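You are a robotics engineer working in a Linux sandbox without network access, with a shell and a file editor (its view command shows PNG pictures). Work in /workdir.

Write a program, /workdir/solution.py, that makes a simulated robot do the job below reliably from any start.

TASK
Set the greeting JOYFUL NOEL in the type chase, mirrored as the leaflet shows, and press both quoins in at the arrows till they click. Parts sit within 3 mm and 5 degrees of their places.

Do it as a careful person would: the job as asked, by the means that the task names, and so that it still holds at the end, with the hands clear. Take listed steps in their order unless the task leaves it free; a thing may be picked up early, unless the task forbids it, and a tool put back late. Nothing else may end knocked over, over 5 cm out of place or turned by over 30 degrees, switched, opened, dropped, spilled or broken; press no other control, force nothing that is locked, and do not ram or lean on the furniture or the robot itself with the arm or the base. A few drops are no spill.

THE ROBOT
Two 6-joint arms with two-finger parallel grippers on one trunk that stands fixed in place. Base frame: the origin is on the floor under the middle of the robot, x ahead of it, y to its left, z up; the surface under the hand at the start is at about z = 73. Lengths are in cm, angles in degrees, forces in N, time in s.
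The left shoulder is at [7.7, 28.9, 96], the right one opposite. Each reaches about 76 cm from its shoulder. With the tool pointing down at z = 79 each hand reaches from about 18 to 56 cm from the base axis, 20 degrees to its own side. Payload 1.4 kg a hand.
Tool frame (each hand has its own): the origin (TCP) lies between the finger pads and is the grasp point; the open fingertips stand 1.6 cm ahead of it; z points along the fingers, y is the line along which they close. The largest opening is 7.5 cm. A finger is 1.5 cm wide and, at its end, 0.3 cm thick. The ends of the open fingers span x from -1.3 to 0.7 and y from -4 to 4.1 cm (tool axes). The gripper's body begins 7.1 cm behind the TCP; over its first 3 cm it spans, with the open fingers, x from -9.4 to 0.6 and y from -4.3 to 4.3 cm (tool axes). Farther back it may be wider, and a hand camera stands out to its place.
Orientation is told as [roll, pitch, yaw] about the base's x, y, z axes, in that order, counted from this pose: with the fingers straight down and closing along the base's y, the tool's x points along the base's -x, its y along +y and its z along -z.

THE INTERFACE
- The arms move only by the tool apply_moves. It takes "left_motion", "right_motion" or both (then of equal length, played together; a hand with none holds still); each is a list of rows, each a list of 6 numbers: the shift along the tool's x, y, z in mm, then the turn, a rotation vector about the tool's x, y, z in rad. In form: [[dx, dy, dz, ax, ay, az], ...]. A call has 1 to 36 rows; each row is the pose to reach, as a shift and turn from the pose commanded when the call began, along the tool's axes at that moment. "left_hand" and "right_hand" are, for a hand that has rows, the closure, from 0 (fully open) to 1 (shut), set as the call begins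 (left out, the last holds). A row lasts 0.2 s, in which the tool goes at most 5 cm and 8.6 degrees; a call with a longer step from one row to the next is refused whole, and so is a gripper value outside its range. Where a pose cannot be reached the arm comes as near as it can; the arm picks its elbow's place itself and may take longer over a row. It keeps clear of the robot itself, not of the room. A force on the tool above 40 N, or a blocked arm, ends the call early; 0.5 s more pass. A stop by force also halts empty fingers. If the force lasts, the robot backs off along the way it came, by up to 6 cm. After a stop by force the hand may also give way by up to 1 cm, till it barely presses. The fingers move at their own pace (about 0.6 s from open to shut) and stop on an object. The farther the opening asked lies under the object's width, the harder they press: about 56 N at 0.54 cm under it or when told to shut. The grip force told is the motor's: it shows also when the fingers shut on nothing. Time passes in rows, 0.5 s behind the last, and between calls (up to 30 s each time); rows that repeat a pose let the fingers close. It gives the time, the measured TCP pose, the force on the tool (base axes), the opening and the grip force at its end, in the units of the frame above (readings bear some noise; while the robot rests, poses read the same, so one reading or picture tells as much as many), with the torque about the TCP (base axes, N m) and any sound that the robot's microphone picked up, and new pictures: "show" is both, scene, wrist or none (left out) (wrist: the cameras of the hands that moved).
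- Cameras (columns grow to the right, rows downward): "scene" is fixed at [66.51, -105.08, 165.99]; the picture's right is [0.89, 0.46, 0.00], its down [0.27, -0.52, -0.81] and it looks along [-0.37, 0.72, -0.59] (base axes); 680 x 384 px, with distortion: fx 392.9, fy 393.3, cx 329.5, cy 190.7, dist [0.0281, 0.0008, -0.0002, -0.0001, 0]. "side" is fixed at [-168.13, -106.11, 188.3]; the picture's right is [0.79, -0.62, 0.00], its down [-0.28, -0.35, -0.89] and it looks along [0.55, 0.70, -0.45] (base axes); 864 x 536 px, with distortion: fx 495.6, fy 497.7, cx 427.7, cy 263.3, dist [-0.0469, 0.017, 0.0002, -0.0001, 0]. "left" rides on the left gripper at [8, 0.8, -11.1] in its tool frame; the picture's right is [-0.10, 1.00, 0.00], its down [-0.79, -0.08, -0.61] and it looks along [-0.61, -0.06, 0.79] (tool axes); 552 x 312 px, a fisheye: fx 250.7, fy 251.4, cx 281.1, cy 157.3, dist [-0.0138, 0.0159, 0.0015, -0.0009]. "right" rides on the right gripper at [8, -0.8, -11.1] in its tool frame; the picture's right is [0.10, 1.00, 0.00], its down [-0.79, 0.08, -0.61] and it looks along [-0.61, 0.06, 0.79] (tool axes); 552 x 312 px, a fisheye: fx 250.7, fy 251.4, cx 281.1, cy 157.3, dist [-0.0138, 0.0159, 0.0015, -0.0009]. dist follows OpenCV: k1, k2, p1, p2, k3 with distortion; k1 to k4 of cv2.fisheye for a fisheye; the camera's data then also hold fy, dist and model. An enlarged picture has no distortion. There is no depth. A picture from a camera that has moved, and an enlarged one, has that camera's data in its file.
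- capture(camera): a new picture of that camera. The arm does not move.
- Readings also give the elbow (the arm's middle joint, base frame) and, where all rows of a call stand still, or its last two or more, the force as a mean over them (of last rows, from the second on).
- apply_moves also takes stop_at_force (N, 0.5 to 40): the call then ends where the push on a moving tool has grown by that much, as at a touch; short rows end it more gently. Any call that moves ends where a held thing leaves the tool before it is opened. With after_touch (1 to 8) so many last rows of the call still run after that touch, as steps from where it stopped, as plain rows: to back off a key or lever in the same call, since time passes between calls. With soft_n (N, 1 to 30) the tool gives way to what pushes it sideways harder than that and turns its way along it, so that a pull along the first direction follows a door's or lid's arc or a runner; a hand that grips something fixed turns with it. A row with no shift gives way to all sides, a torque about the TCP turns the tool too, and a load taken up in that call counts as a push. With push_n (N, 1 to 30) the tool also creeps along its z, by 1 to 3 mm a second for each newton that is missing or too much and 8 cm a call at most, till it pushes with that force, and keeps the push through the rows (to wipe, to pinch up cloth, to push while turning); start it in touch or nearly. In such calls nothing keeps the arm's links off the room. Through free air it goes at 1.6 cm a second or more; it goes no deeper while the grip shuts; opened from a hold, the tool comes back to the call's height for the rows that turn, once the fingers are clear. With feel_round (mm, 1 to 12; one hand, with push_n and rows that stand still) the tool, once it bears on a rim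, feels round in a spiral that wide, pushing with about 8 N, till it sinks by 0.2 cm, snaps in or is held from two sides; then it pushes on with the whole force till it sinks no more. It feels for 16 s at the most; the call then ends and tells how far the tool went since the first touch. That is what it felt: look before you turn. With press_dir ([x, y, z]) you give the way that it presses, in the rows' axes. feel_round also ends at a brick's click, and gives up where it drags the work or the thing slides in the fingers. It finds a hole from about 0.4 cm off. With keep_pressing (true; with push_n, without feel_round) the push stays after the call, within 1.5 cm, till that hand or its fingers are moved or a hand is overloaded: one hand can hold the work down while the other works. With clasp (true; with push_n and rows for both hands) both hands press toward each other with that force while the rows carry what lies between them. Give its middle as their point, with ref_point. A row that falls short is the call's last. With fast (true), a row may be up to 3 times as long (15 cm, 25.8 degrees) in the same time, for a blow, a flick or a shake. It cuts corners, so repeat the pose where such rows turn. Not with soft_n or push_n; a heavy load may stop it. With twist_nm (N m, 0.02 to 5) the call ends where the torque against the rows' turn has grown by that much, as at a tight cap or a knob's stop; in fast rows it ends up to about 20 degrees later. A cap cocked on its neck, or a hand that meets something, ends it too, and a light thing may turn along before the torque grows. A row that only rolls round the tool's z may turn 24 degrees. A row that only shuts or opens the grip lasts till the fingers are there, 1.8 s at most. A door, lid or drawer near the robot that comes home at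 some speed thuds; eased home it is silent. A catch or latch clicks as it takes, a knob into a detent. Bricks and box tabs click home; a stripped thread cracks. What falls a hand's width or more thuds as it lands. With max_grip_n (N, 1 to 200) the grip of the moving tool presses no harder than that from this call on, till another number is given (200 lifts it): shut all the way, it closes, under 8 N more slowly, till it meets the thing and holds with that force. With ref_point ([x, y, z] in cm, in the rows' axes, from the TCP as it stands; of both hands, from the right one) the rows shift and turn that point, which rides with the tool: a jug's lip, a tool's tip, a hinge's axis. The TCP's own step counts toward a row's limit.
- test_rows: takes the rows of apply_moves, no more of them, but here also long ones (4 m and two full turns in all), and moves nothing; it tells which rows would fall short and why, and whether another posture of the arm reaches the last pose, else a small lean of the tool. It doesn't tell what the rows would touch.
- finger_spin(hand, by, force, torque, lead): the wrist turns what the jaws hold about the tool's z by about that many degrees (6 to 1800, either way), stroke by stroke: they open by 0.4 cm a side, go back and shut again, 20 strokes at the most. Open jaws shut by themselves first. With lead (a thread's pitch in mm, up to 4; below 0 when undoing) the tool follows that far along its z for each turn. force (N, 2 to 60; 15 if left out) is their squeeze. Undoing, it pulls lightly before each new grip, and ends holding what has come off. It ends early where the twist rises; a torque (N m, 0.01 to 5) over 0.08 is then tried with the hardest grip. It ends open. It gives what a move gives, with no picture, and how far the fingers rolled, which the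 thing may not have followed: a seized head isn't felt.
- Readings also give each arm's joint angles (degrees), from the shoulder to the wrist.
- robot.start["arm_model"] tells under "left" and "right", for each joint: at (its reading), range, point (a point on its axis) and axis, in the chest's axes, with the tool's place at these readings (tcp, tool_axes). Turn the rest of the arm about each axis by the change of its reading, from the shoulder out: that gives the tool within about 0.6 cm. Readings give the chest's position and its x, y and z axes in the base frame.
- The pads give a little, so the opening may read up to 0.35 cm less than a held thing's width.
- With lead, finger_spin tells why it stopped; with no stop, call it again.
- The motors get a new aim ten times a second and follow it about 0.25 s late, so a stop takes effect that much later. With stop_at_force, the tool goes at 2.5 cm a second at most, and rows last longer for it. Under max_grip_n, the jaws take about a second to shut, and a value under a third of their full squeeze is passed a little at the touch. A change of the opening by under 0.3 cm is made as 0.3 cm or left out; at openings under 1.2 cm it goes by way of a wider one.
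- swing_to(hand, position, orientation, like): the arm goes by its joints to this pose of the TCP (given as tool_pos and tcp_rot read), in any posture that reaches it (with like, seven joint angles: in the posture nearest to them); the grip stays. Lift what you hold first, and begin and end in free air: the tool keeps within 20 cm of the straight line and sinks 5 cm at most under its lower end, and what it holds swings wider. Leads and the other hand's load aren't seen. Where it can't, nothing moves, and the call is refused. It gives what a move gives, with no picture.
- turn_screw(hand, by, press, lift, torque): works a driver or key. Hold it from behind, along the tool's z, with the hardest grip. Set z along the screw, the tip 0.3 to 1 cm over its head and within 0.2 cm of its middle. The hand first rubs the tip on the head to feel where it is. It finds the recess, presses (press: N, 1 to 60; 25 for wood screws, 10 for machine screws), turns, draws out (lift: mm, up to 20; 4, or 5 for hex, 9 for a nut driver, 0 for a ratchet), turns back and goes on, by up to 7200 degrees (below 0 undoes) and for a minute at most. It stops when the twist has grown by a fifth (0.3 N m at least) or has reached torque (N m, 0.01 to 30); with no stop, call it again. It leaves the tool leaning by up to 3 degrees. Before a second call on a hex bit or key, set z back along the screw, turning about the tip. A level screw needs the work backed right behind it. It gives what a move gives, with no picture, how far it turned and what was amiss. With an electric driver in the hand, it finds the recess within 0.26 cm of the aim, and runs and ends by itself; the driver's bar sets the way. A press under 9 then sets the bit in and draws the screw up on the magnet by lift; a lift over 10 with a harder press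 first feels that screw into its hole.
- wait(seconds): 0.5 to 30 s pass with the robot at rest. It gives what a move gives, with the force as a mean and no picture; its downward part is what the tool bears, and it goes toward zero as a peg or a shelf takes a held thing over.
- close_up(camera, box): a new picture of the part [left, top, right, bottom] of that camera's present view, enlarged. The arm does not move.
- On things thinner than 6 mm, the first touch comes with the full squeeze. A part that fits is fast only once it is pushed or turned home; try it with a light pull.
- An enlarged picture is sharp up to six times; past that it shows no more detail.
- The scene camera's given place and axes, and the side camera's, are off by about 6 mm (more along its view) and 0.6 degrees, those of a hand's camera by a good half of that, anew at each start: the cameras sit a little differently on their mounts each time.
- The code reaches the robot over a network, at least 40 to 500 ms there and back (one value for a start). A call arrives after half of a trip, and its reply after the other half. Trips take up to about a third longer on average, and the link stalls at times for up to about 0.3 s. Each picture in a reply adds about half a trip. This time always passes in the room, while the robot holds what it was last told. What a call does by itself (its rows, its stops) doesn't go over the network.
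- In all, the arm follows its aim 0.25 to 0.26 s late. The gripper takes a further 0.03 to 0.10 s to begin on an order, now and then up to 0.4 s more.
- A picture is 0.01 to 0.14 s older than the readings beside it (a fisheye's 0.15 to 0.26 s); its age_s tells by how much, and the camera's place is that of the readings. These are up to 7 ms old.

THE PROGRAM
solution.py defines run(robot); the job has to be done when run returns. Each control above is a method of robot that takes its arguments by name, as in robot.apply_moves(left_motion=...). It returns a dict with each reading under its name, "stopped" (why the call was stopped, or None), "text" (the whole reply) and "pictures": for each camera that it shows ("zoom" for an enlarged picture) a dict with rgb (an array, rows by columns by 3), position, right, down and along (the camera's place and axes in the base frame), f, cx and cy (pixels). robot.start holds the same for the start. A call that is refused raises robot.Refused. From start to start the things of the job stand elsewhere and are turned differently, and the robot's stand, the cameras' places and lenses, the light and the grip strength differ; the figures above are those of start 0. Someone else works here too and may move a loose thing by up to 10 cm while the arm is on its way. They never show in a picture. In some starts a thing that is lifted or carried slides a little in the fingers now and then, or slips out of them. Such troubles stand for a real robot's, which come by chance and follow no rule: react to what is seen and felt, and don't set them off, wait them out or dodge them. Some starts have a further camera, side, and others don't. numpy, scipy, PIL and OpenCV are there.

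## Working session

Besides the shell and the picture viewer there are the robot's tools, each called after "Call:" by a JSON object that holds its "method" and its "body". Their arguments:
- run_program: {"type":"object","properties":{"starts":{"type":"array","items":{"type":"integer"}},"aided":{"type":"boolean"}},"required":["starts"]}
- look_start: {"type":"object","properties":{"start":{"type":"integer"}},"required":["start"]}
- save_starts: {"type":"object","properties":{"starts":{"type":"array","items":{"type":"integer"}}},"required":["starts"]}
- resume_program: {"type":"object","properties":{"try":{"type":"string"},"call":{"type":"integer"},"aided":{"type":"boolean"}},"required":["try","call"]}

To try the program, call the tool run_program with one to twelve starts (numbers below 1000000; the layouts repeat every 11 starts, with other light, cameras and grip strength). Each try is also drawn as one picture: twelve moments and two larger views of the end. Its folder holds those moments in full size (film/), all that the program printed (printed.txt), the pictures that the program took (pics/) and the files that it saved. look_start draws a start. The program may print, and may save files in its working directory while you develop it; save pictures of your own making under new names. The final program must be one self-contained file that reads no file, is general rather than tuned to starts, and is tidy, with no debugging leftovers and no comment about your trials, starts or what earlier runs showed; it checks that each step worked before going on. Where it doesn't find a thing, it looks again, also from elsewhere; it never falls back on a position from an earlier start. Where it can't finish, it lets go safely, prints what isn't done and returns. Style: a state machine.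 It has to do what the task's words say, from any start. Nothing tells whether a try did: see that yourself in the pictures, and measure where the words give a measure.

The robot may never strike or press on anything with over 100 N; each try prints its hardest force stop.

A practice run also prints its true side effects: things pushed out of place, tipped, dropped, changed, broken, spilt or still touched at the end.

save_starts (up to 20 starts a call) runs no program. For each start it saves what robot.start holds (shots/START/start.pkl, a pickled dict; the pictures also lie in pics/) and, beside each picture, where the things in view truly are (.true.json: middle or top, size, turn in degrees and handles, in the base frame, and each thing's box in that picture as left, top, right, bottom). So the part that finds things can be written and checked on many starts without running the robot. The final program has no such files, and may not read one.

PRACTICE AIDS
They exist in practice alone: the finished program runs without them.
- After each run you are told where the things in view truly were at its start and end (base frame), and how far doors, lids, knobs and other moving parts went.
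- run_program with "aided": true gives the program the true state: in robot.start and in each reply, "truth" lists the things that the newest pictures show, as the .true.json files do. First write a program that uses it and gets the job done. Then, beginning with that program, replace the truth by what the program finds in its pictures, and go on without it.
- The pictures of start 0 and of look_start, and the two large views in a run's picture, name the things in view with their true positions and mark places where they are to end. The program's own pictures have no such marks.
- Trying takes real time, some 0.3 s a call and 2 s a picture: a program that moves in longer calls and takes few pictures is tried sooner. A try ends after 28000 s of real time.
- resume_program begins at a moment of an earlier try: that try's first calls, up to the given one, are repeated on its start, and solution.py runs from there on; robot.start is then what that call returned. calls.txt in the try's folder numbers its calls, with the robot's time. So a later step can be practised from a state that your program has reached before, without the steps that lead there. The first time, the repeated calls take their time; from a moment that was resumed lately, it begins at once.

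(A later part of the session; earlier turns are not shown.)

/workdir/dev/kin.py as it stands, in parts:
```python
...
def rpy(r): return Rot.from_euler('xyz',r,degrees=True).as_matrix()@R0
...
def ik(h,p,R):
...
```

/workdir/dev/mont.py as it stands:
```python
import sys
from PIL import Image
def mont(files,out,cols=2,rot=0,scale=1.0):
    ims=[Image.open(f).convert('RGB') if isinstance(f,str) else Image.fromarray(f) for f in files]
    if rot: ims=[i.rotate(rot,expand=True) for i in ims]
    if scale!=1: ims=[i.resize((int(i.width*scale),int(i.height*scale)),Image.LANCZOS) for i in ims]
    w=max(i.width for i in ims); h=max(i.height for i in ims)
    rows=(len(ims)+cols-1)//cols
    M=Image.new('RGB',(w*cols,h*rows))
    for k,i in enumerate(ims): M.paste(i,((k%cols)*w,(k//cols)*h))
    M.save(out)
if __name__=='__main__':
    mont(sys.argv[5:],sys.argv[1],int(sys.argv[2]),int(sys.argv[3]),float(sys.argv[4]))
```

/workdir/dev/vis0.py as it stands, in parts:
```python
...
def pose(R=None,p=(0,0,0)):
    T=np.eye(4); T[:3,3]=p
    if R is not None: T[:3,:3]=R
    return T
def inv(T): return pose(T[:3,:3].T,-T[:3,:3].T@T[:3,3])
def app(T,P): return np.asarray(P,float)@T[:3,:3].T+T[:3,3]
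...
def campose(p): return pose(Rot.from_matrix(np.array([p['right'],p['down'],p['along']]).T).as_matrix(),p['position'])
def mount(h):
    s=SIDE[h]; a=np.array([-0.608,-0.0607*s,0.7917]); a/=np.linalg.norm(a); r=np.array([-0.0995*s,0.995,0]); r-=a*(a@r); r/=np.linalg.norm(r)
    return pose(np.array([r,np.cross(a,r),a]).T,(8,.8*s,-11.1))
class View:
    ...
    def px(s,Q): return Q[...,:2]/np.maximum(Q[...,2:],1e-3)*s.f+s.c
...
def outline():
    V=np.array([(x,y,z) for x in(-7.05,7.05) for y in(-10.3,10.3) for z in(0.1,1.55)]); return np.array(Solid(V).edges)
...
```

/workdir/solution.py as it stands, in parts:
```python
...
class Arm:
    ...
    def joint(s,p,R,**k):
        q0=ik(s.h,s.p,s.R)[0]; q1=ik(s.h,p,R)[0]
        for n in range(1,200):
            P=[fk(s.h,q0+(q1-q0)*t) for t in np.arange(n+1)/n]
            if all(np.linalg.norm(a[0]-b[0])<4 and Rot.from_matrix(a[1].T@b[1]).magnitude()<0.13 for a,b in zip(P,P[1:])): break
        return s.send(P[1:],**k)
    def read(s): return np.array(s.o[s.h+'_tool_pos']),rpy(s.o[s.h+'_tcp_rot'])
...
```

```bash
cd /workdir/dev; python3 - <<'EOF'
import pickle
from kin import *
np.set_printoptions(linewidth=200,suppress=True,precision=2)
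log=pickle.load(open('../runs/010_start0/log.pkl','rb')); h='right'; n=0
for i,e in enumerate(log):
    p=np.array(e['o'][h+'_tool_pos']); R=rpy(e['o'][h+'_tcp_rot']); dq=ik(h,*e['cmd'])[0]-ik(h,p,R)[0]
    if e['tag'][:4]=='step' and (i%3 or e['tag']=='step1'): continue
    print(e['tag'],e['o']['time'],e['cmd'][0],(p-e['cmd'][0])*10,dq,*([e['o'][h+'_force'],e['o'][h+'_torque']] if e['tag'] in('press','over') else []))
EOF
```

```text
arr 4.9 [56. -8. 81.] [-2.9  0.5  2.9] [-0.25  0.74 -0.68 -0.19 -0.3  -0.25]
still 5.8 [56. -8. 81.] [-2.9  0.6  3.1] [-0.26  0.75 -0.64 -0.24 -0.31 -0.26]
still 6.6 [56. -8. 81.] [-2.9  0.6  3.1] [-0.26  0.75 -0.64 -0.24 -0.31 -0.26]
still 7.4 [56. -8. 81.] [-2.8  0.6  3.2] [-0.26  0.73 -0.59 -0.27 -0.3  -0.25]
step0 10.0 [56.3 -8.  81. ] [-0.3  2.1  3.9] [-0.31  0.53 -0.23  0.09 -0.38 -0.27]
step0 12.5 [56.6 -8.  81. ] [0.2 1.5 2.9] [-0.21  0.43 -0.28  0.28 -0.29 -0.09]
step0 15.1 [56.7 -8.  81. ] [0.4 1.1 2.2] [-0.18  0.25 -0.06  0.12 -0.33 -0.09]
step0 17.6 [56.4 -8.  81. ] [-1.1 -0.7 -3.3] [-0.07 -0.37  0.04 -0.12 -0.29  0.01]
step0 20.1 [56.1 -8.  81. ] [-0.7 -1.  -3.6] [-0.01 -0.44  0.09 -0.07 -0.22  0.16]
step0 22.7 [55.8 -8.  81. ] [-0.1 -2.3 -4.7] [ 0.16 -0.6   0.15 -0.03 -0.1   0.3 ]
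step0 25.2 [55.5 -8.  81. ] [-1.5 -1.7 -3.5] [ 0.05 -0.34 -0.03 -0.23 -0.11  0.17]
step0 27.7 [55.2 -8.  81. ] [-0.3 -1.5 -4. ] [ 0.12 -0.62  0.37 -0.3   0.02  0.24]
back 28.6 [56. -8. 81.] [0.9 0.6 4.5] [-0.05  0.65 -0.35  0.32 -0.12  0.  ]
back 49.7 [56. -8. 81.] [ 0.8 -1.9  1.2] [ 0.2   0.28 -0.31  0.24 -0.03  0.13]
step2 50.5 [56.  -8.  81.1] [ 0.7 -2.   0.5] [ 0.21  0.28 -0.47  0.42  0.02  0.23]
step2 53.0 [56.  -8.  81.4] [-1.  -2.5 -2.6] [ 0.18  0.07 -0.68  0.4   0.02  0.2 ]
step2 55.6 [56.  -8.  81.7] [-1.  -2.5 -4.2] [ 0.17 -0.18 -0.56  0.39 -0.04  0.16]
step2 58.1 [56.  -8.  81.6] [-1.3 -2.2 -2.9] [ 0.14 -0.13 -0.32 -0.01 -0.01  0.11]
step2 60.6 [56.  -8.  81.3] [ 0.3 -1.1  1.4] [ 0.11  0.14  0.07 -0.21  0.    0.18]
step2 63.2 [56. -8. 81.] [ 0.5 -1.3  2.4] [ 0.14  0.31 -0.05 -0.14  0.03  0.15]
step2 65.7 [56.  -8.  80.7] [ 0.7 -0.6  4.1] [ 0.07  0.61 -0.31  0.13 -0.03  0.15]
step2 68.2 [56.  -8.  80.4] [ 1.  -0.5  4.2] [ 0.09  0.47  0.02 -0.14  0.02  0.15]
back 70.8 [56. -8. 81.] [ 0.5 -0.7 -2.8] [ 0.08 -0.48  0.31 -0.04  0.02  0.2 ]
plain 71.8 [56.41 -8.69 79.62] [1.19 3.91 3.07] [-0.38  0.01  0.55 -0.13 -0.27 -0.24]
dither 75.1 [56.41 -8.69 79.62] [-1.21 -0.59 -3.13] [-0.03 -0.09 -0.56  0.5  -0.07  0.12]
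plain 76.1 [54.55 -7.06 82.24] [ 1.4  -1.1  -3.68] [ 0.22 -0.31 -0.36  0.89  0.24  0.41]
dither 79.3 [54.55 -7.06 82.24] [-1.5   0.7  -2.98] [-0.09 -0.1  -0.48  0.45  0.22  0.24]
plain 80.4 [56.32 -7.31 81.13] [ 0.3  -0.68  2.49] [ 0.1   0.55 -0.57  0.4   0.11  0.17]
dither 83.7 [56.32 -7.31 81.13] [-1.6   0.02 -2.91] [-0.15  0.05 -0.77  0.63 -0.2   0.11]
plain 84.8 [57.31 -7.05 79.51] [-0.65  1.02  2.02] [-0.2   0.42 -0.42  0.2  -0.3  -0.13]
dither 88.0 [57.31 -7.05 79.51] [-0.95  0.02 -2.78] [-0.13 -0.13 -0.39  0.4  -0.29 -0.05]
plain 89.2 [57.07 -9.4  81.69] [-1.12  1.79 -3.39] [-0.34 -0.23 -0.38  0.53 -0.47 -0.31]
dither 92.4 [57.07 -9.4  81.69] [ 0.48  0.99 -1.09] [-0.14 -0.07 -0.21  0.53 -0.22  0.01]
plain 93.5 [55.03 -6.91 81.12] [-0.77  0.6  -6.14] [-0.1  -0.92  0.42 -0.08 -0.02 -0.04]
dither 96.7 [55.03 -6.91 81.12] [-0.97  0.6  -3.04] [-0.07 -0.24 -0.22  0.3   0.14  0.08]
plain 97.8 [55.4  -8.23 79.58] [0.01 0.32 1.55] [-0.03  0.21 -0.05 -0.05 -0.   -0.08]
dither 101.1 [55.4  -8.23 79.58] [-0.09  0.22 -0.65] [ 0.03  0.01 -0.2   0.27  0.2   0.05]
plain 102.1 [54.87 -7.49 81.44] [-1.43 -2.32 -5.82] [ 0.27 -0.26 -0.77  0.65  0.41  0.15]
dither 105.5 [54.87 -7.49 81.44] [ 0.97 -0.92 -1.52] [ 0.14 -0.23  0.06  0.2   0.07  0.13]
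over 110.6 [ 45. -45.  77.] [ 0.2 -0.9  4.2] [-0.02  0.69 -0.09 -0.25 -0.34 -0.15] [-2.7, 1.6, 1.6] [-0.05, -0.03, 0.01]
press 111.5 [ 45.  -45.   76.6] [ 0.2 -0.4  3.9] [-0.07  0.55  0.12 -0.55 -0.3  -0.08] [0.6, 0.2, 0.3] [-0.01, 0.0, 0.0]
press 112.3 [ 45.  -45.   76.2] [1.5 0.5 4.1] [-0.28  0.51  0.22 -0.47 -0.4  -0.2 ] [0.2, -0.7, 0.5] [0.04, -0.03, 0.0]
press 113.2 [ 45.  -45.   75.8] [ 0.5 -0.1  3.4] [-0.13  0.46  0.13 -0.47 -0.32 -0.14] [-0.2, 0.8, 0.0] [0.02, 0.03, -0.03]
press 114.0 [ 45.  -45.   75.4] [1.4 0.3 3.6] [-0.25  0.46  0.17 -0.38 -0.39 -0.17] [-2.1, 1.0, 1.2] [-0.03, 0.0, 0.02]
press 114.8 [ 45. -45.  75.] [1.1 0.4 2.4] [-0.22  0.27  0.19 -0.35 -0.32 -0.13] [-1.1, -0.3, 1.6] [-0.02, 0.04, 0.02]
press 115.7 [ 45.  -45.   74.6] [1.  0.  2.2] [-0.18  0.19  0.32 -0.47 -0.37 -0.18] [-1.6, 0.0, 1.8] [-0.05, 0.04, 0.03]
press 116.5 [ 45.  -45.   74.2] [ 0.8 -0.3  6. ] [-0.13  0.76  0.38 -1.11 -0.36 -0.13] [-1.4, 0.4, 4.1] [-0.04, 0.06, 0.0]
press 117.4 [ 45.  -45.   73.8] [ 0.6 -1.2  9.6] [-0.01  1.28  0.49 -1.74 -0.35 -0.1 ] [-1.7, 0.4, 5.9] [-0.01, 0.05, -0.02]
press 118.2 [ 45.  -45.   73.4] [ 0.5 -1.2 13.2] [-0.    1.84  0.51 -2.33 -0.35 -0.1 ] [-4.0, 0.5, 9.2] [0.01, 0.06, -0.03]
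press 119.0 [ 45. -45.  73.] [ 0.7 -0.8 17.1] [-0.07  2.44  0.56 -2.97 -0.37 -0.16] [-3.7, 2.6, 10.8] [-0.01, 0.05, 0.01]
press 119.9 [ 45.  -45.   72.6] [ 0.9 -0.4 20.6] [-0.11  3.03  0.47 -3.39 -0.32 -0.12] [-4.3, 0.5, 12.2] [0.04, 0.1, 0.01]
press 120.7 [ 45.  -45.   72.2] [ 0.6 -1.2 24.5] [-0.01  3.59  0.62 -4.18 -0.35 -0.1 ] [-6.7, 2.9, 14.1] [-0.04, 0.06, 0.02]
press 121.6 [ 45.  -45.   71.8] [ 0.7 -1.1 28.3] [-0.    4.11  0.8  -5.02 -0.29 -0.08] [-7.0, 2.9, 17.7] [0.0, 0.09, 0.02]
press 122.4 [ 45.  -45.   71.4] [ 0.6 -1.5 32. ] [ 0.05  4.7   0.8  -5.6  -0.31 -0.13] [-8.4, 3.7, 20.4] [-0.02, 0.09, 0.0]
press 123.3 [ 45. -45.  71.] [ 0.7 -0.9 35.5] [-0.03  5.3   0.73 -6.13 -0.3  -0.11] [-8.5, 3.3, 24.4] [0.02, 0.13, 0.02]
press 124.1 [ 45.  -45.   70.6] [ 0.7 -0.8 39.3] [-0.01  5.91  0.72 -6.75 -0.23 -0.18] [-9.7, 3.1, 24.2] [-0.01, 0.15, 0.01]
press 125.0 [ 45.  -45.   70.2] [ 0.9 -0.8 43. ] [-0.03  6.31  1.14 -7.89 -0.25 -0.16] [-9.8, 3.4, 27.8] [0.05, 0.16, 0.04]
up 126.3 [ 45. -45.  79.] [-2.3  0.7 -4.1] [-0.08 -0.45 -0.26  0.18 -0.33 -0.29]
```

```bash
cd /workdir
cd dev; rm -f m.png; cat > g2.py <<'EOF'
import sys,pickle,json,glob
from vis0 import *; from mont import mont
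from PIL import Image
ims=[]
def grid(o,x0,y1,s,step):
    for k in range(-100,100):
        u=int(round((k*step-x0)*s)); w=int(round((y1-k*step)*s))
        if 0<=u<o.shape[1]: o[::4,u]=(0,255,0) if k else (255,0,0)
        if 0<=w<o.shape[0]: o[w,::4]=(0,255,0) if k else (255,0,0)
    return o
f=sorted(glob.glob('../runs/006_start4/pics/*zoom.json'))[1]; p=json.load(open(f)); p['rgb']=np.array(Image.open('../runs/006_start4/g_0_1.png')); v=View(p)
T=inv(v.read)@pose(rpy([-2.4,-4.3,.1]),[44.78,-50.36,95.0]); X,Z=np.meshgrid(np.arange(12,-12,-.04),np.arange(-17,3,.04))
o=cv2.remap(v.im,v.px(app(T,np.dstack([X,X*0-.3,Z]))).astype(np.float32),None,2); ims.append(grid(np.clip(o*2.2,0,255).astype(np.uint8),-12,17,25,2))
log=pickle.load(open('../runs/008_start5/log.pkl','rb')); v=View(log[16]['pic']); T=inv(mount('right')); Y,Z=np.meshgrid(np.arange(-4,4,.02),np.arange(-7.5,2.5,.02))
o=cv2.remap(v.im,v.px(app(T,np.dstack([Y*0+.65,Y,Z]))).astype(np.float32),None,2); ims.append(grid(np.clip(o*2.2,0,255).astype(np.uint8),-4,7.5,50,1))
for st,yc in((6,3),(9,-2)):
    p=pickle.load(open(f'../shots/{st}/start.pkl','rb'))['pictures']['scene']; X,Y=np.meshgrid(np.arange(10,110,1/6),np.arange(yc+42,yc-42,-1/6))
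    Q=app(inv(campose(p)),np.dstack([X,Y,X*0+73.9])); uv=cv2.projectPoints(Q.reshape(-1,3),np.zeros(3),np.zeros(3),np.array([[p['f'],0,p['cx']],[0,p['fy'],p['cy']],[0,0,1]]),p['dist'])[0].reshape(*X.shape,2)
    ims.append(grid(np.clip(cv2.remap(p['rgb'],uv.astype(np.float32),None,2)*1.5,0,255).astype(np.uint8),10,42,6,10))
mont(ims,'m.png',2)
EOF
python3 g2.py
```

```text
(no output)
```

View /workdir/dev/m.png

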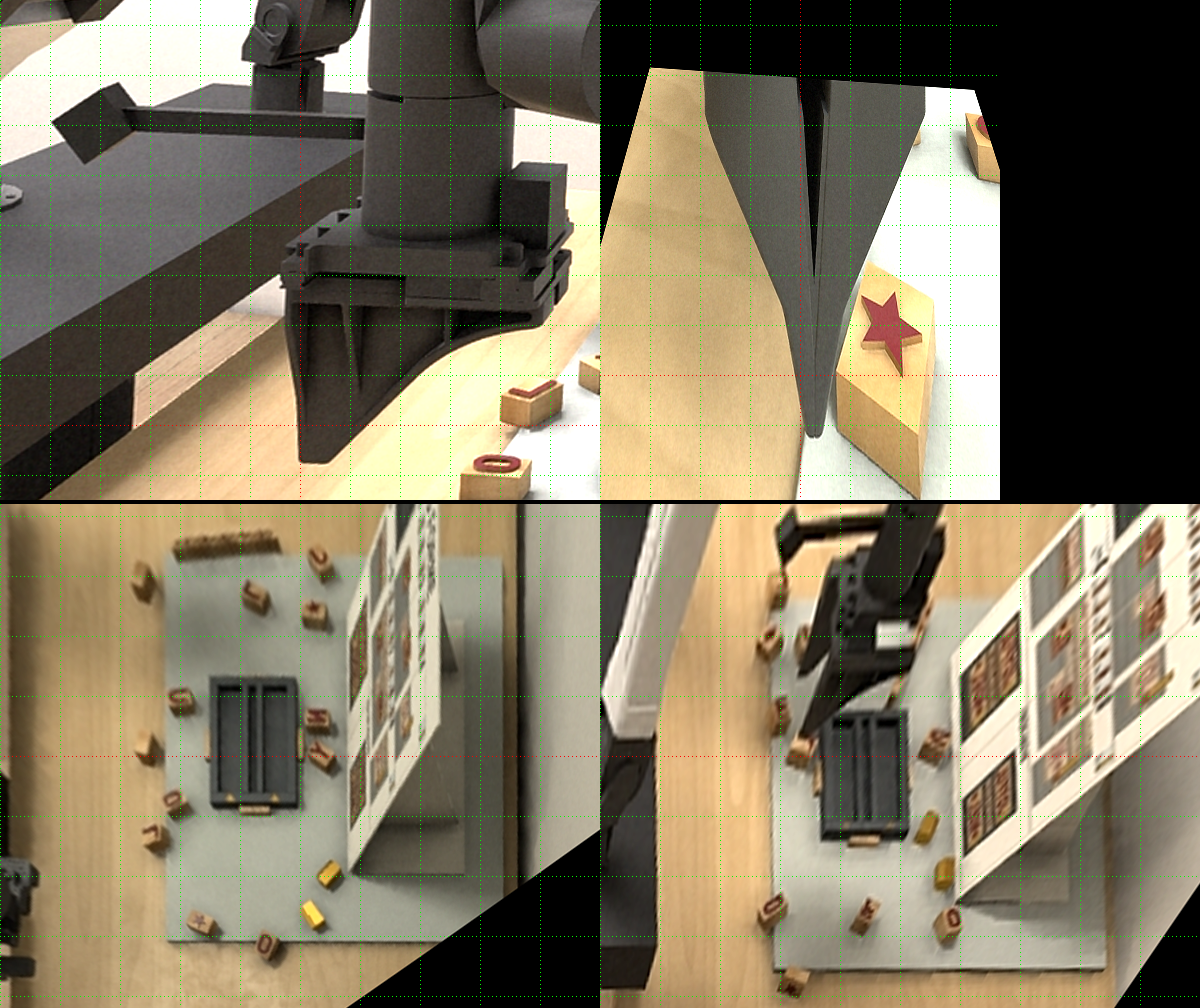

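```bash
mkdir -p /workdir/src && cd /workdir
cat > src/a_geom.py <<'EOF'
"""Sets JOYFUL NOEL, mirrored, in the type chase and locks both rows with the quoins.

Lengths are in cm and angles in radians. Poses are 4x4 matrices. Unless said otherwise they are
in the work frame: origin at the middle of the chase on the slab, x from the near row to the far
row, y away from the arrows, z up. A part's frame lies at the middle of its body, with x across
it, y towards the top of its letter and z towards its printing face.
"""
import itertools
from collections import Counter, namedtuple

import cv2
import numpy as np
from scipy.spatial import ConvexHull
from scipy.spatial.transform import Rotation

# ------------------------------------------------------------------------------------ geometry

DEG = np.pi / 180
X, Y, Z = 0, 1, 2
UP = np.array([0.0, 0.0, 1.0])


def shift(*offset):
    """The pose(s) of a pure translation, given as three numbers or as an array of vectors."""
    offset = np.asarray(offset if len(offset) == 3 else offset[0], float)
    T = np.tile(np.eye(4), offset.shape[:-1] + (1, 1))
    T[..., :3, 3] = offset
    return T


def turn(axis, angle):
    """The pose(s) of a pure rotation about a coordinate axis."""
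    angle = np.asarray(angle, float)
    T = np.tile(np.eye(4), angle.shape + (1, 1))
    i, j = (axis + 1) % 3, (axis + 2) % 3
    T[..., i, i] = T[..., j, j] = np.cos(angle)
    T[..., j, i] = np.sin(angle)
    T[..., i, j] = -np.sin(angle)
    return T


def frame(R, p=(0, 0, 0)):
    T = np.tile(np.eye(4), np.shape(R)[:-2] + (1, 1))
    T[..., :3, :3] = R
    T[..., :3, 3] = p
    return T


def inv(T):
    R = np.swapaxes(T[..., :3, :3], -1, -2)
    return frame(R, -(R @ T[..., :3, 3:])[..., 0])


def carry(T, points):
    """Points of a frame, or of many frames, in the frame's parent."""
    points = np.asarray(points, float)
    if points.ndim == 1:
        return T[..., :3, :3] @ points + T[..., :3, 3]
    return points @ np.swapaxes(T[..., :3, :3], -1, -2) + T[..., None, :3, 3]


def from_step(step):
    """The pose(s) of a step: a translation and a rotation vector."""
    step = np.asarray(step, float)
    return frame(Rotation.from_rotvec(step[..., 3:]).as_matrix(), step[..., :3])


def to_step(T):
    return np.concatenate([T[..., :3, 3], Rotation.from_matrix(T[..., :3, :3]).as_rotvec()], -1)


def adjoint(T):
    """Takes a small step in a frame to the same step in the frame's parent."""
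    R, A = T[:3, :3], np.zeros((6, 6))
    A[:3, :3] = A[3:, 3:] = R
    A[:3, 3:] = np.cross(T[:3, 3], R.T).T
    return A


def distance(A, B):
    """How far two poses are apart: a length and an angle."""
    step = to_step(inv(A) @ B)
    return np.linalg.norm(step[..., :3], axis=-1), np.linalg.norm(step[..., 3:], axis=-1)


def unit(v):
    return v / (np.linalg.norm(v, axis=-1, keepdims=True) + 1e-12)


def grid(*axes):
    return np.array(list(itertools.product(*axes)), float)


def stiffness_of(sigmas):
    return np.diag(1 / np.asarray(sigmas, float) ** 2)


# ---------------------------------------------------------------------------------- kinematics

UPPER_ARM, FOREARM, FOREARM_BEND, WRIST = 26.4, np.hypot(24.5, 6.0), np.arctan2(6.0, 24.5), 7.38
SHOULDER, FLANGE_TO_TCP = 2.0, np.array([4.4, 0.0, 16.65])
AXES = (Z, Y, Y, Y, X, Z)
LINKS = shift([(SHOULDER, 0, 0), (0, 0, UPPER_ARM), (-6.0, 0, 24.5), (0, 0, WRIST), (0, 0, 0),
               FLANGE_TO_TCP])
JOINT_LOW = np.array([-100, -40, 31, -75, -78, -108]) * DEG
JOINT_HIGH = np.array([100, 105, 150, 78, 78, 108]) * DEG
JOINT_SPRING = np.array([80, 80, 80, 10, 10, 10.0])                    # N m / rad
JOINT_FRICTION = np.array([0.22, 0.45, 0.42, 0.33, 0.28, 0.2]) * DEG   # lag behind the command
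DOWNWARD = turn(Y, np.pi)


def forward(q):
    """The TCP's pose(s) in the frame of the arm's first joint."""
    T = np.eye(4)
    for k, axis in enumerate(AXES):
        T = T @ turn(axis, q[..., k]) @ LINKS[k]
    return T


def inverse(T):
    """Joint angles for TCP pose(s); a pose beyond reach gets a fully stretched elbow."""
    R = T[..., :3, :3]
    wrist = T[..., :3, 3] - R @ FLANGE_TO_TCP
    swing = np.arctan2(wrist[..., 1], wrist[..., 0])
    c, s, z = np.cos(swing), np.sin(swing), R[..., 2]
    lean = -np.arcsin(np.clip(z[..., 1] * c - z[..., 0] * s, -1, 1))
    pitch = np.arctan2(z[..., 0] * c + z[..., 1] * s, z[..., 2]) % (2 * np.pi)
    out = np.hypot(wrist[..., 0], wrist[..., 1]) - SHOULDER - WRIST * np.sin(pitch)
    rise = wrist[..., 2] - WRIST * np.cos(pitch)
    cosine = (out ** 2 + rise ** 2 - UPPER_ARM ** 2 - FOREARM ** 2) / (2 * UPPER_ARM * FOREARM)
    bend = np.arccos(np.clip(cosine, -1, 1))
    shoulder = np.arctan2(out, rise) - np.arctan2(FOREARM * np.sin(bend),
                                                  UPPER_ARM + FOREARM * np.cos(bend))
    elbow = bend + FOREARM_BEND
    lean_axis = np.stack([np.cos(pitch) * c, np.cos(pitch) * s, -np.sin(pitch)], -1)
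    roll = np.arctan2(-(lean_axis * R[..., 1]).sum(-1), (lean_axis * R[..., 0]).sum(-1))
    return np.stack([swing, shoulder, elbow, pitch - shoulder - elbow, lean, roll], -1)


def joint_room(q):
    """How far the joint nearest to its limit is from it; below zero out of reach."""
    return np.minimum(q - JOINT_LOW, JOINT_HIGH - q).min(-1)


def tool_jacobian(q):
    """The TCP's step in its own frame for each joint's motion."""
    return np.array([to_step(inv(forward(q)) @ forward(q + 1e-4 * e)) / 1e-4 for e in np.eye(6)]).T


def tool_attitude(yaw, pitch):
    """Fingers down, pitched so that they point away from the camera's side, then yawed."""
    return turn(Z, yaw) @ turn(Y, -np.asarray(pitch)) @ DOWNWARD

EOF
cat > src/b_shapes.py <<'EOF'

# -------------------------------------------------------------------------------------- shapes


class Solid:
    """A convex body. Each edge holds its two ends and the normals of its two faces."""

    def __init__(self, corners):
        self.corners = np.array(corners, float)
        hull = ConvexHull(self.corners)
        planes = hull.equations
        distinct = np.unique(planes.round(4) + 0.0, axis=0, return_index=True)[1]
        self.normals, self.offsets = planes[distinct, :3], -planes[distinct, 3]
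        self.edges = np.array([
            [*self.corners[np.delete(hull.simplices[f], k)], planes[f, :3], planes[g, :3]]
            for f, around in enumerate(hull.neighbors) for k, g in enumerate(around)
            if g > f and planes[f, :3] @ planes[g, :3] < 0.9999])
        low, high = self.corners.min(0), self.corners.max(0)
        self.middle, self.half = (low + high) / 2, (high - low) / 2

    def hides(self, eye, points, grow):
        """Which of the points the body, grown on all sides, hides from the eye."""
        slope = (points - eye) @ self.normals.T
        reach = (self.offsets + grow - self.normals @ eye) / np.where(slope == 0, 1e-12, slope)
        enter = np.where(slope < 0, reach, 0).max(1, initial=0)
        return enter < np.where(slope >= 0, reach, 1).min(1, initial=1)


def cuboid(xs, ys, zs):
    return Solid(grid(xs, ys, zs))


def prism(section, ys):
    """A section in x and z, drawn out along y."""
    return Solid([(x, y, z) for x, z in section for y in ys])


def mirrored(half_section):
    return [(side * x, z) for x, z in half_section for side in (1, -1)]


def outline_edges(outline, height):
    """Edges of a flat figure that lies to the left of its outline."""
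    a = np.c_[outline, np.full(len(outline), height)]
    b = np.roll(a, -1, axis=0)
    return np.stack([a, b, np.tile(UP, (len(a), 1)), 1e-3 * unit(np.cross(b - a, UP)) - UP], 1)


def arc(y, radius, start, end):
    return [(radius * np.cos(a), y + radius * np.sin(a)) for a in np.linspace(start, end, 7) * DEG]


def letter_outlines():
    """The raised figures as they stand on the blocks, that is mirrored."""
    w, h, stroke = 0.98, 1.51, 0.53
    i, k, c = w - stroke, h - stroke, h - w
    stem_top = [(w, h), (-w, h), (-w, k), (i, k)]
    foot = [(i, -k), (-w, -k), (-w, -h), (w, -h)]
    half_n = [(w, -h), (w, h), (i, h), (-i, -0.3), (-i, h)]
    bowl, inner_bowl = arc(-c, w, 180, 360), arc(-c, i, 360, 180)

    def crossbar(y):
        return [(i, y + stroke / 2), (-0.66, y + stroke / 2), (-0.66, y - stroke / 2),
                (i, y - stroke / 2)]

    return {
        "L": [[(w, h), (i, h)] + foot],
        "E": [stem_top + crossbar(0.0) + foot],
        "F": [stem_top + crossbar(0.095) + [(i, -h), (w, -h)]],
        "U": [bowl + [(w, h), (i, h)] + inner_bowl + [(-i, h), (-w, h)]],
        "J": [bowl + [(w, -0.27), (i, -0.27)] + inner_bowl + [(-i, h), (-w, h)]],
        "O": [bowl + arc(c, w, 0, 180), inner_bowl + arc(c, i, 180, 0)],
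        "Y": [[(w, h), (0.43, h), (0, 0.61), (-0.43, h), (-w, h), (-0.265, -0.05), (-0.265, -h),
               (0.265, -h), (0.265, -0.05)]],
        "N": [half_n + [(-x, -y) for x, y in half_n]],
        "star": [[(r * np.cos(a), r * np.sin(a))
                  for r, a in zip([1.15, 0.53] * 5, np.arange(90, 450, 36) * DEG)]],
    }


def ornament_outline():
    """The rule's figure: a line through five diamonds."""
    line, diamond, side = 0.1, 0.45, []
    for y in np.arange(-2, 3) * 3.0:
        side += [(line, y - diamond + line), (diamond, y), (line, y + diamond - line)]
    side = [(line, -8.0)] + side + [(line, 8.0)]
    return [side + [(-x, -y) for x, y in side]]


class Shape:
    """A kind of thing: its solids, its edges (inked ones marked) and its printed figure."""

    def __init__(self, name, solids, edges=None, outlines=(), two_way=False):
        self.name, self.solids, self.two_way = name, solids, two_way
        self.half = solids[0].half
        self.corners = solids[0].corners
        self.edges = solids[0].edges if edges is None else edges
        self.inked = np.zeros(len(self.edges), bool)
        self.printed = bool(outlines)
        if outlines:
            self.add_figure(outlines)
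        relief = RELIEF if outlines else 0.0
        self.box = (shift(0, 0, relief / 2), self.half + UP * relief / 2)

    def add_figure(self, outlines):
        top = self.half[2] + RELIEF
        figure = np.concatenate([outline_edges(o, top) for o in outlines])
        self.edges = np.concatenate([self.edges, figure])
        self.inked = np.r_[self.inked, np.ones(len(figure), bool)]
        spots = grid(*[np.linspace(-h, h, 2 * int(h / 0.2) + 1) for h in self.half[:2]])
        depth = np.array([[cv2.pointPolygonTest(np.float32(o), tuple(p), True) for p in spots]
                          for o in outlines])
        depth = np.minimum(depth[0], -depth[1]) if len(outlines) > 1 else depth[0]
        spots = np.c_[spots, np.full(len(spots), top)]
        self.ink_spots, self.bare_spots = spots[depth > 0.07], spots[depth < -0.1]
        self.ink_middle = spots[depth > 0].mean(0)


RELIEF = 0.3
BLOCK = prism(mirrored([(1.22, -1.0), (1.3, -0.92), (1.3, 1.0)]), (-1.9, 1.9))
LETTERS = {name: Shape(name, [BLOCK], outlines=outlines, two_way=name in "ON")
           for name, outlines in letter_outlines().items()}
RULE = Shape("rule", [cuboid((-0.6, 0.6), (-8.6, 8.6), (-1, 1))], outlines=ornament_outline(),
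             two_way=True)
QUOIN = Shape("quoin", [prism(mirrored([(0.45, -1.25), (0.8, -0.4), (0.8, 1.15), (0.7, 1.25)]),
                              (-1.9, 1.9))], two_way=True)

CHASE_HALF, CHASE_TOP, CHASE_FLOOR = np.array([7.07, 10.3]), 1.6, 0.4
ROW_X, ROW_END = 3.66, 8.69
ARROWS = [[(x, -8.95), (x - 0.72, -10.05), (x + 0.72, -10.05)] for x in (ROW_X, -ROW_X)]


def chase_shape():
    def bar(a, b, length):
        low, high, bevel = min(a, b), max(a, b), 0.12
        section = [(x, z) for x in (low, high) for z in (CHASE_FLOOR, CHASE_TOP - bevel)]
        return prism(section + [(low + bevel, CHASE_TOP), (high - bevel, CHASE_TOP)],
                     (-length, length))

    bars = []
    for side in (1, -1):
        end = bar(side * ROW_END, side * CHASE_HALF[Y], CHASE_HALF[X])
        bars += [Solid(end.corners[:, [Y, X, Z]]), bar(side * 5.61, side * CHASE_HALF[X], ROW_END),
                 bar(side * 0.64, side * 1.71, ROW_END)]
    edges = np.concatenate([b.edges for b in bars])
    edges = edges[(np.linalg.norm(edges[:, 0] - edges[:, 1], axis=1) > 5) & (edges[:, 0, Z] > 1)]
    arrows = [outline_edges(a, CHASE_TOP + 0.03) for a in ARROWS]
    return Shape("chase", bars, np.concatenate([edges] + arrows))


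CHASE = chase_shape()
CHASE_BLOCK = Shape("chase", [cuboid(*np.outer(CHASE_HALF, (-1, 1)), (0.1, CHASE_TOP - 0.05))])
CHASE_BED = cuboid(*np.outer(CHASE_HALF, (-1, 1)), (0, CHASE_FLOOR))
CLEATS = [cuboid((-8.1, -7.1), (-2.6, 2.6), (0, 0.9)), cuboid((7.1, 8.1), (-2.6, 2.6), (0, 0.9)),
          cuboid((-2.6, 2.6), (-11.3, -10.3), (0, 0.9)), cuboid((-2.6, 2.6), (10.3, 11.3), (0, 0.9))]
TABLE_TOP = -0.9
SLAB = cuboid((-14.7, 41), (-32, 32), (TABLE_TOP, 0))
TABLE = cuboid((-60, 45), (-120, 120), (-10, TABLE_TOP))
LEAFLET = cuboid((0, 12), (-21, 21), (-6, 32))
LEAFLET_POSE = shift(15.2, 0, 0) @ turn(Y, 25 * DEG)

Slot = namedtuple("Slot", "shape pose row place")


def forme():
    """The places of the parts, in the order in which the leaflet sets them."""
    def row(x, names):
        slots, y = [], ROW_END
        for place, shape in enumerate([LETTERS[n] for n in names] + [QUOIN]):
            middle = y - shape.half[X] if shape is not QUOIN else -ROW_END + shape.half[X] + 0.08
            pose = shift(x, middle, CHASE_FLOOR + shape.half[Z]) @ turn(Z, -90 * DEG)
            slots.append(Slot(shape, pose, "far" if x > 0 else "near", place))
            y -= 2 * shape.half[X]
        return slots

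    rule = Slot(RULE, shift(0, 0, CHASE_FLOOR + RULE.half[Z]), "middle", 0)
    return row(ROW_X, "LUFYOJ") + [rule] + row(-ROW_X, ["star", *"LEON", "star"])


FORME = forme()

# The hand, in the TCP's frame. A finger's profile: z, the x of its slanted side, its thickness.
MAX_OPENING = 7.5
FINGER_BACK = 0.65
FINGER = np.array([(1.6, -0.55, 0.25), (-1.0, -3.1, 0.62), (-3.1, -5.1, 1.5), (-4.6, -8.7, 2.2),
                   (-7.1, -9.4, 2.2)])
TIP = np.array([0.05, 0.0, 1.6])
PALM = cuboid((-9.4, 0.8), (-4.5, 4.5), (-10, -6))
FINGER_SOLIDS = {side: [Solid([(x, side * y, z) for z, front, thick in FINGER[k:k + 2]
                               for x in (FINGER_BACK, front) for y in (0, thick)])
                        for k in range(len(FINGER) - 1)] for side in (1, -1)}


def nominal_camera(side):
    """The hand camera's pose in the TCP's frame; side is 1 for the left hand, -1 for the right."""
    along = unit(np.array([-0.608, -0.0607 * side, 0.7917]))
    right = np.array([-0.0995 * side, 0.995, 0.0])
    right = unit(right - along * (along @ right))
    return frame(np.array([right, np.cross(along, right), along]).T, (8.0, 0.8 * side, -11.1))

EOF
cat > dev/load.py <<'EOF'
import glob,os,sys,pickle,json
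os.environ['OMP_NUM_THREADS']='1'; os.environ['OPENBLAS_NUM_THREADS']='1'
sys.path.insert(0,'/workdir/dev')
from mont import mont
for _f in sorted(glob.glob('/workdir/src/[a-z]_*.py')): exec(compile(open(_f).read(),_f,'exec'),globals())
np.set_printoptions(linewidth=200,suppress=True,precision=2)
EOF
cd dev; python3 - <<'EOF'
from load import *
for s in list(LETTERS.values())+[RULE]: print(s.name,len(s.edges),len(s.ink_spots),len(s.bare_spots),s.ink_middle)
q=np.array([.3,.8,1.,.7,-.3,.5]); print(inverse(forward(q))-q)
# colour statistics
D=pickle.load(open('g1.pkl','rb'))
for h in('left','right'):
  for half in(0,1):
    st=[];Ls=[d for d in D if d['h']==h and d['q']>.8 and (d['t']['centre'] in [t['centre'] for f in glob.glob('../shots/3/pics/*true.json') for t in json.load(open(f))['things']])==half]
    for d in Ls:
        s=LETTERS[d['name'].upper() if len(d['name'])==1 else 'star']; im=cv2.GaussianBlur(d['pic']['rgb'].astype(np.float32),(0,0),1); T=d['T']@shift(0,0,1); p=d['pic']
        def col(P):
            Q=carry(T,P); uv=Q[:,:2]/Q[:,2:]*p['f']+[p['cx'],p['cy']]; return cv2.remap(im,uv[None].astype(np.float32),None,1)[0]
        f=lambda c:(c[:,0]-2*c[:,1]+c[:,2])/(c.mean(1)+10)
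        st.append([np.quantile(f(col(s.ink_spots)),.2),np.median(f(col(s.ink_spots))),np.quantile(f(col(s.bare_spots*[1,1,.77])),.5)])
    st=np.array(st); print(h,half,st.min(0),np.median(st,0),st.max(0))
for st in(3,5):
  for e in pickle.load(open(f'../runs/009_start{st}/log.pkl','rb')):
    if 'quoin' in e['t']['name']:
        c=cv2.GaussianBlur(e['pic']['rgb'].astype(np.float32),(0,0),1.5).reshape(-1,3)+4; u=np.log(c[:,0]/c[:,1]); v=np.log(c[:,1]/c[:,2]); k=v-u
        print(st,np.histogram(k[c.mean(1)>30],np.arange(-.1,1.5,.1))[0]//100)
EOF
```

```text
L 24 40 184 [ 0.36 -0.52  1.3 ]
E 30 59 151 [0.13 0.   1.3 ]
F 28 50 164 [0.27 0.44 1.3 ]
U 36 56 152 [ 0.   -0.05  1.3 ]
J 36 40 176 [-0.29 -0.31  1.3 ]
O 46 60 147 [0.  0.  1.3]
Y 27 29 178 [0.   0.26 1.3 ]
N 28 77 136 [0.  0.  1.3]
star 28 29 190 [ 0.   -0.01  1.3 ]
rule 46 79 316 [-0.  -0.   1.3]
[-0. -0.  0. -0. -0.  0.]
left 0 [ 0.25  0.28 -0.09] [ 0.72  0.78 -0.08] [ 0.82  0.87 -0.07]
left 1 [ 0.27  0.3  -0.04] [ 0.55  0.59 -0.02] [ 0.86  0.89 -0.01]
right 0 [ 0.22  0.3  -0.09] [ 0.61  0.64 -0.08] [ 0.8   0.84 -0.07]
right 1 [ 0.18  0.36 -0.01] [ 0.71  0.75 -0.  ] [0.95 1.01 0.02]
3 [ 354 2277   63    5    5    7   71  180   20    0    0    0    0    0    0]
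3 [ 388 2141  129   13    7    8   93   93  123    1    0    0    0    0    0]
3 [ 298 2081  270    5    8    6   95  116   36    0    0    0    0    0    0]
3 [ 985 1762   33    6    5    9   11  182   48    2    0    0    0    0    0]
3 [ 951 1624   88    8    8   13   13  121  120   28    0    0    0    0    0]
3 [ 917 1683   64    7    6   11   14   83   96   61    2    0    0    0    0]
5 [   1 1076 1644   30   16   25    5    5   34  130   48    3    0    0    0]
5 [   1 1140 1570   30   18   18   13   39   63  117    0    0    0    0    0]
5 [   1  406 1973  270   13    5    5    5   10  132   60    2    0    0    0]
5 [   0 2382  323    7    5    6    7  108  166    1    0    0    0    0    0]
5 [   0 2126  554   50   27   14    6   45   63  129   12    0    0    0    0]
5 [   1 2201  403   84    5    5    6  123  178    9    0    0    0    0    0]
```

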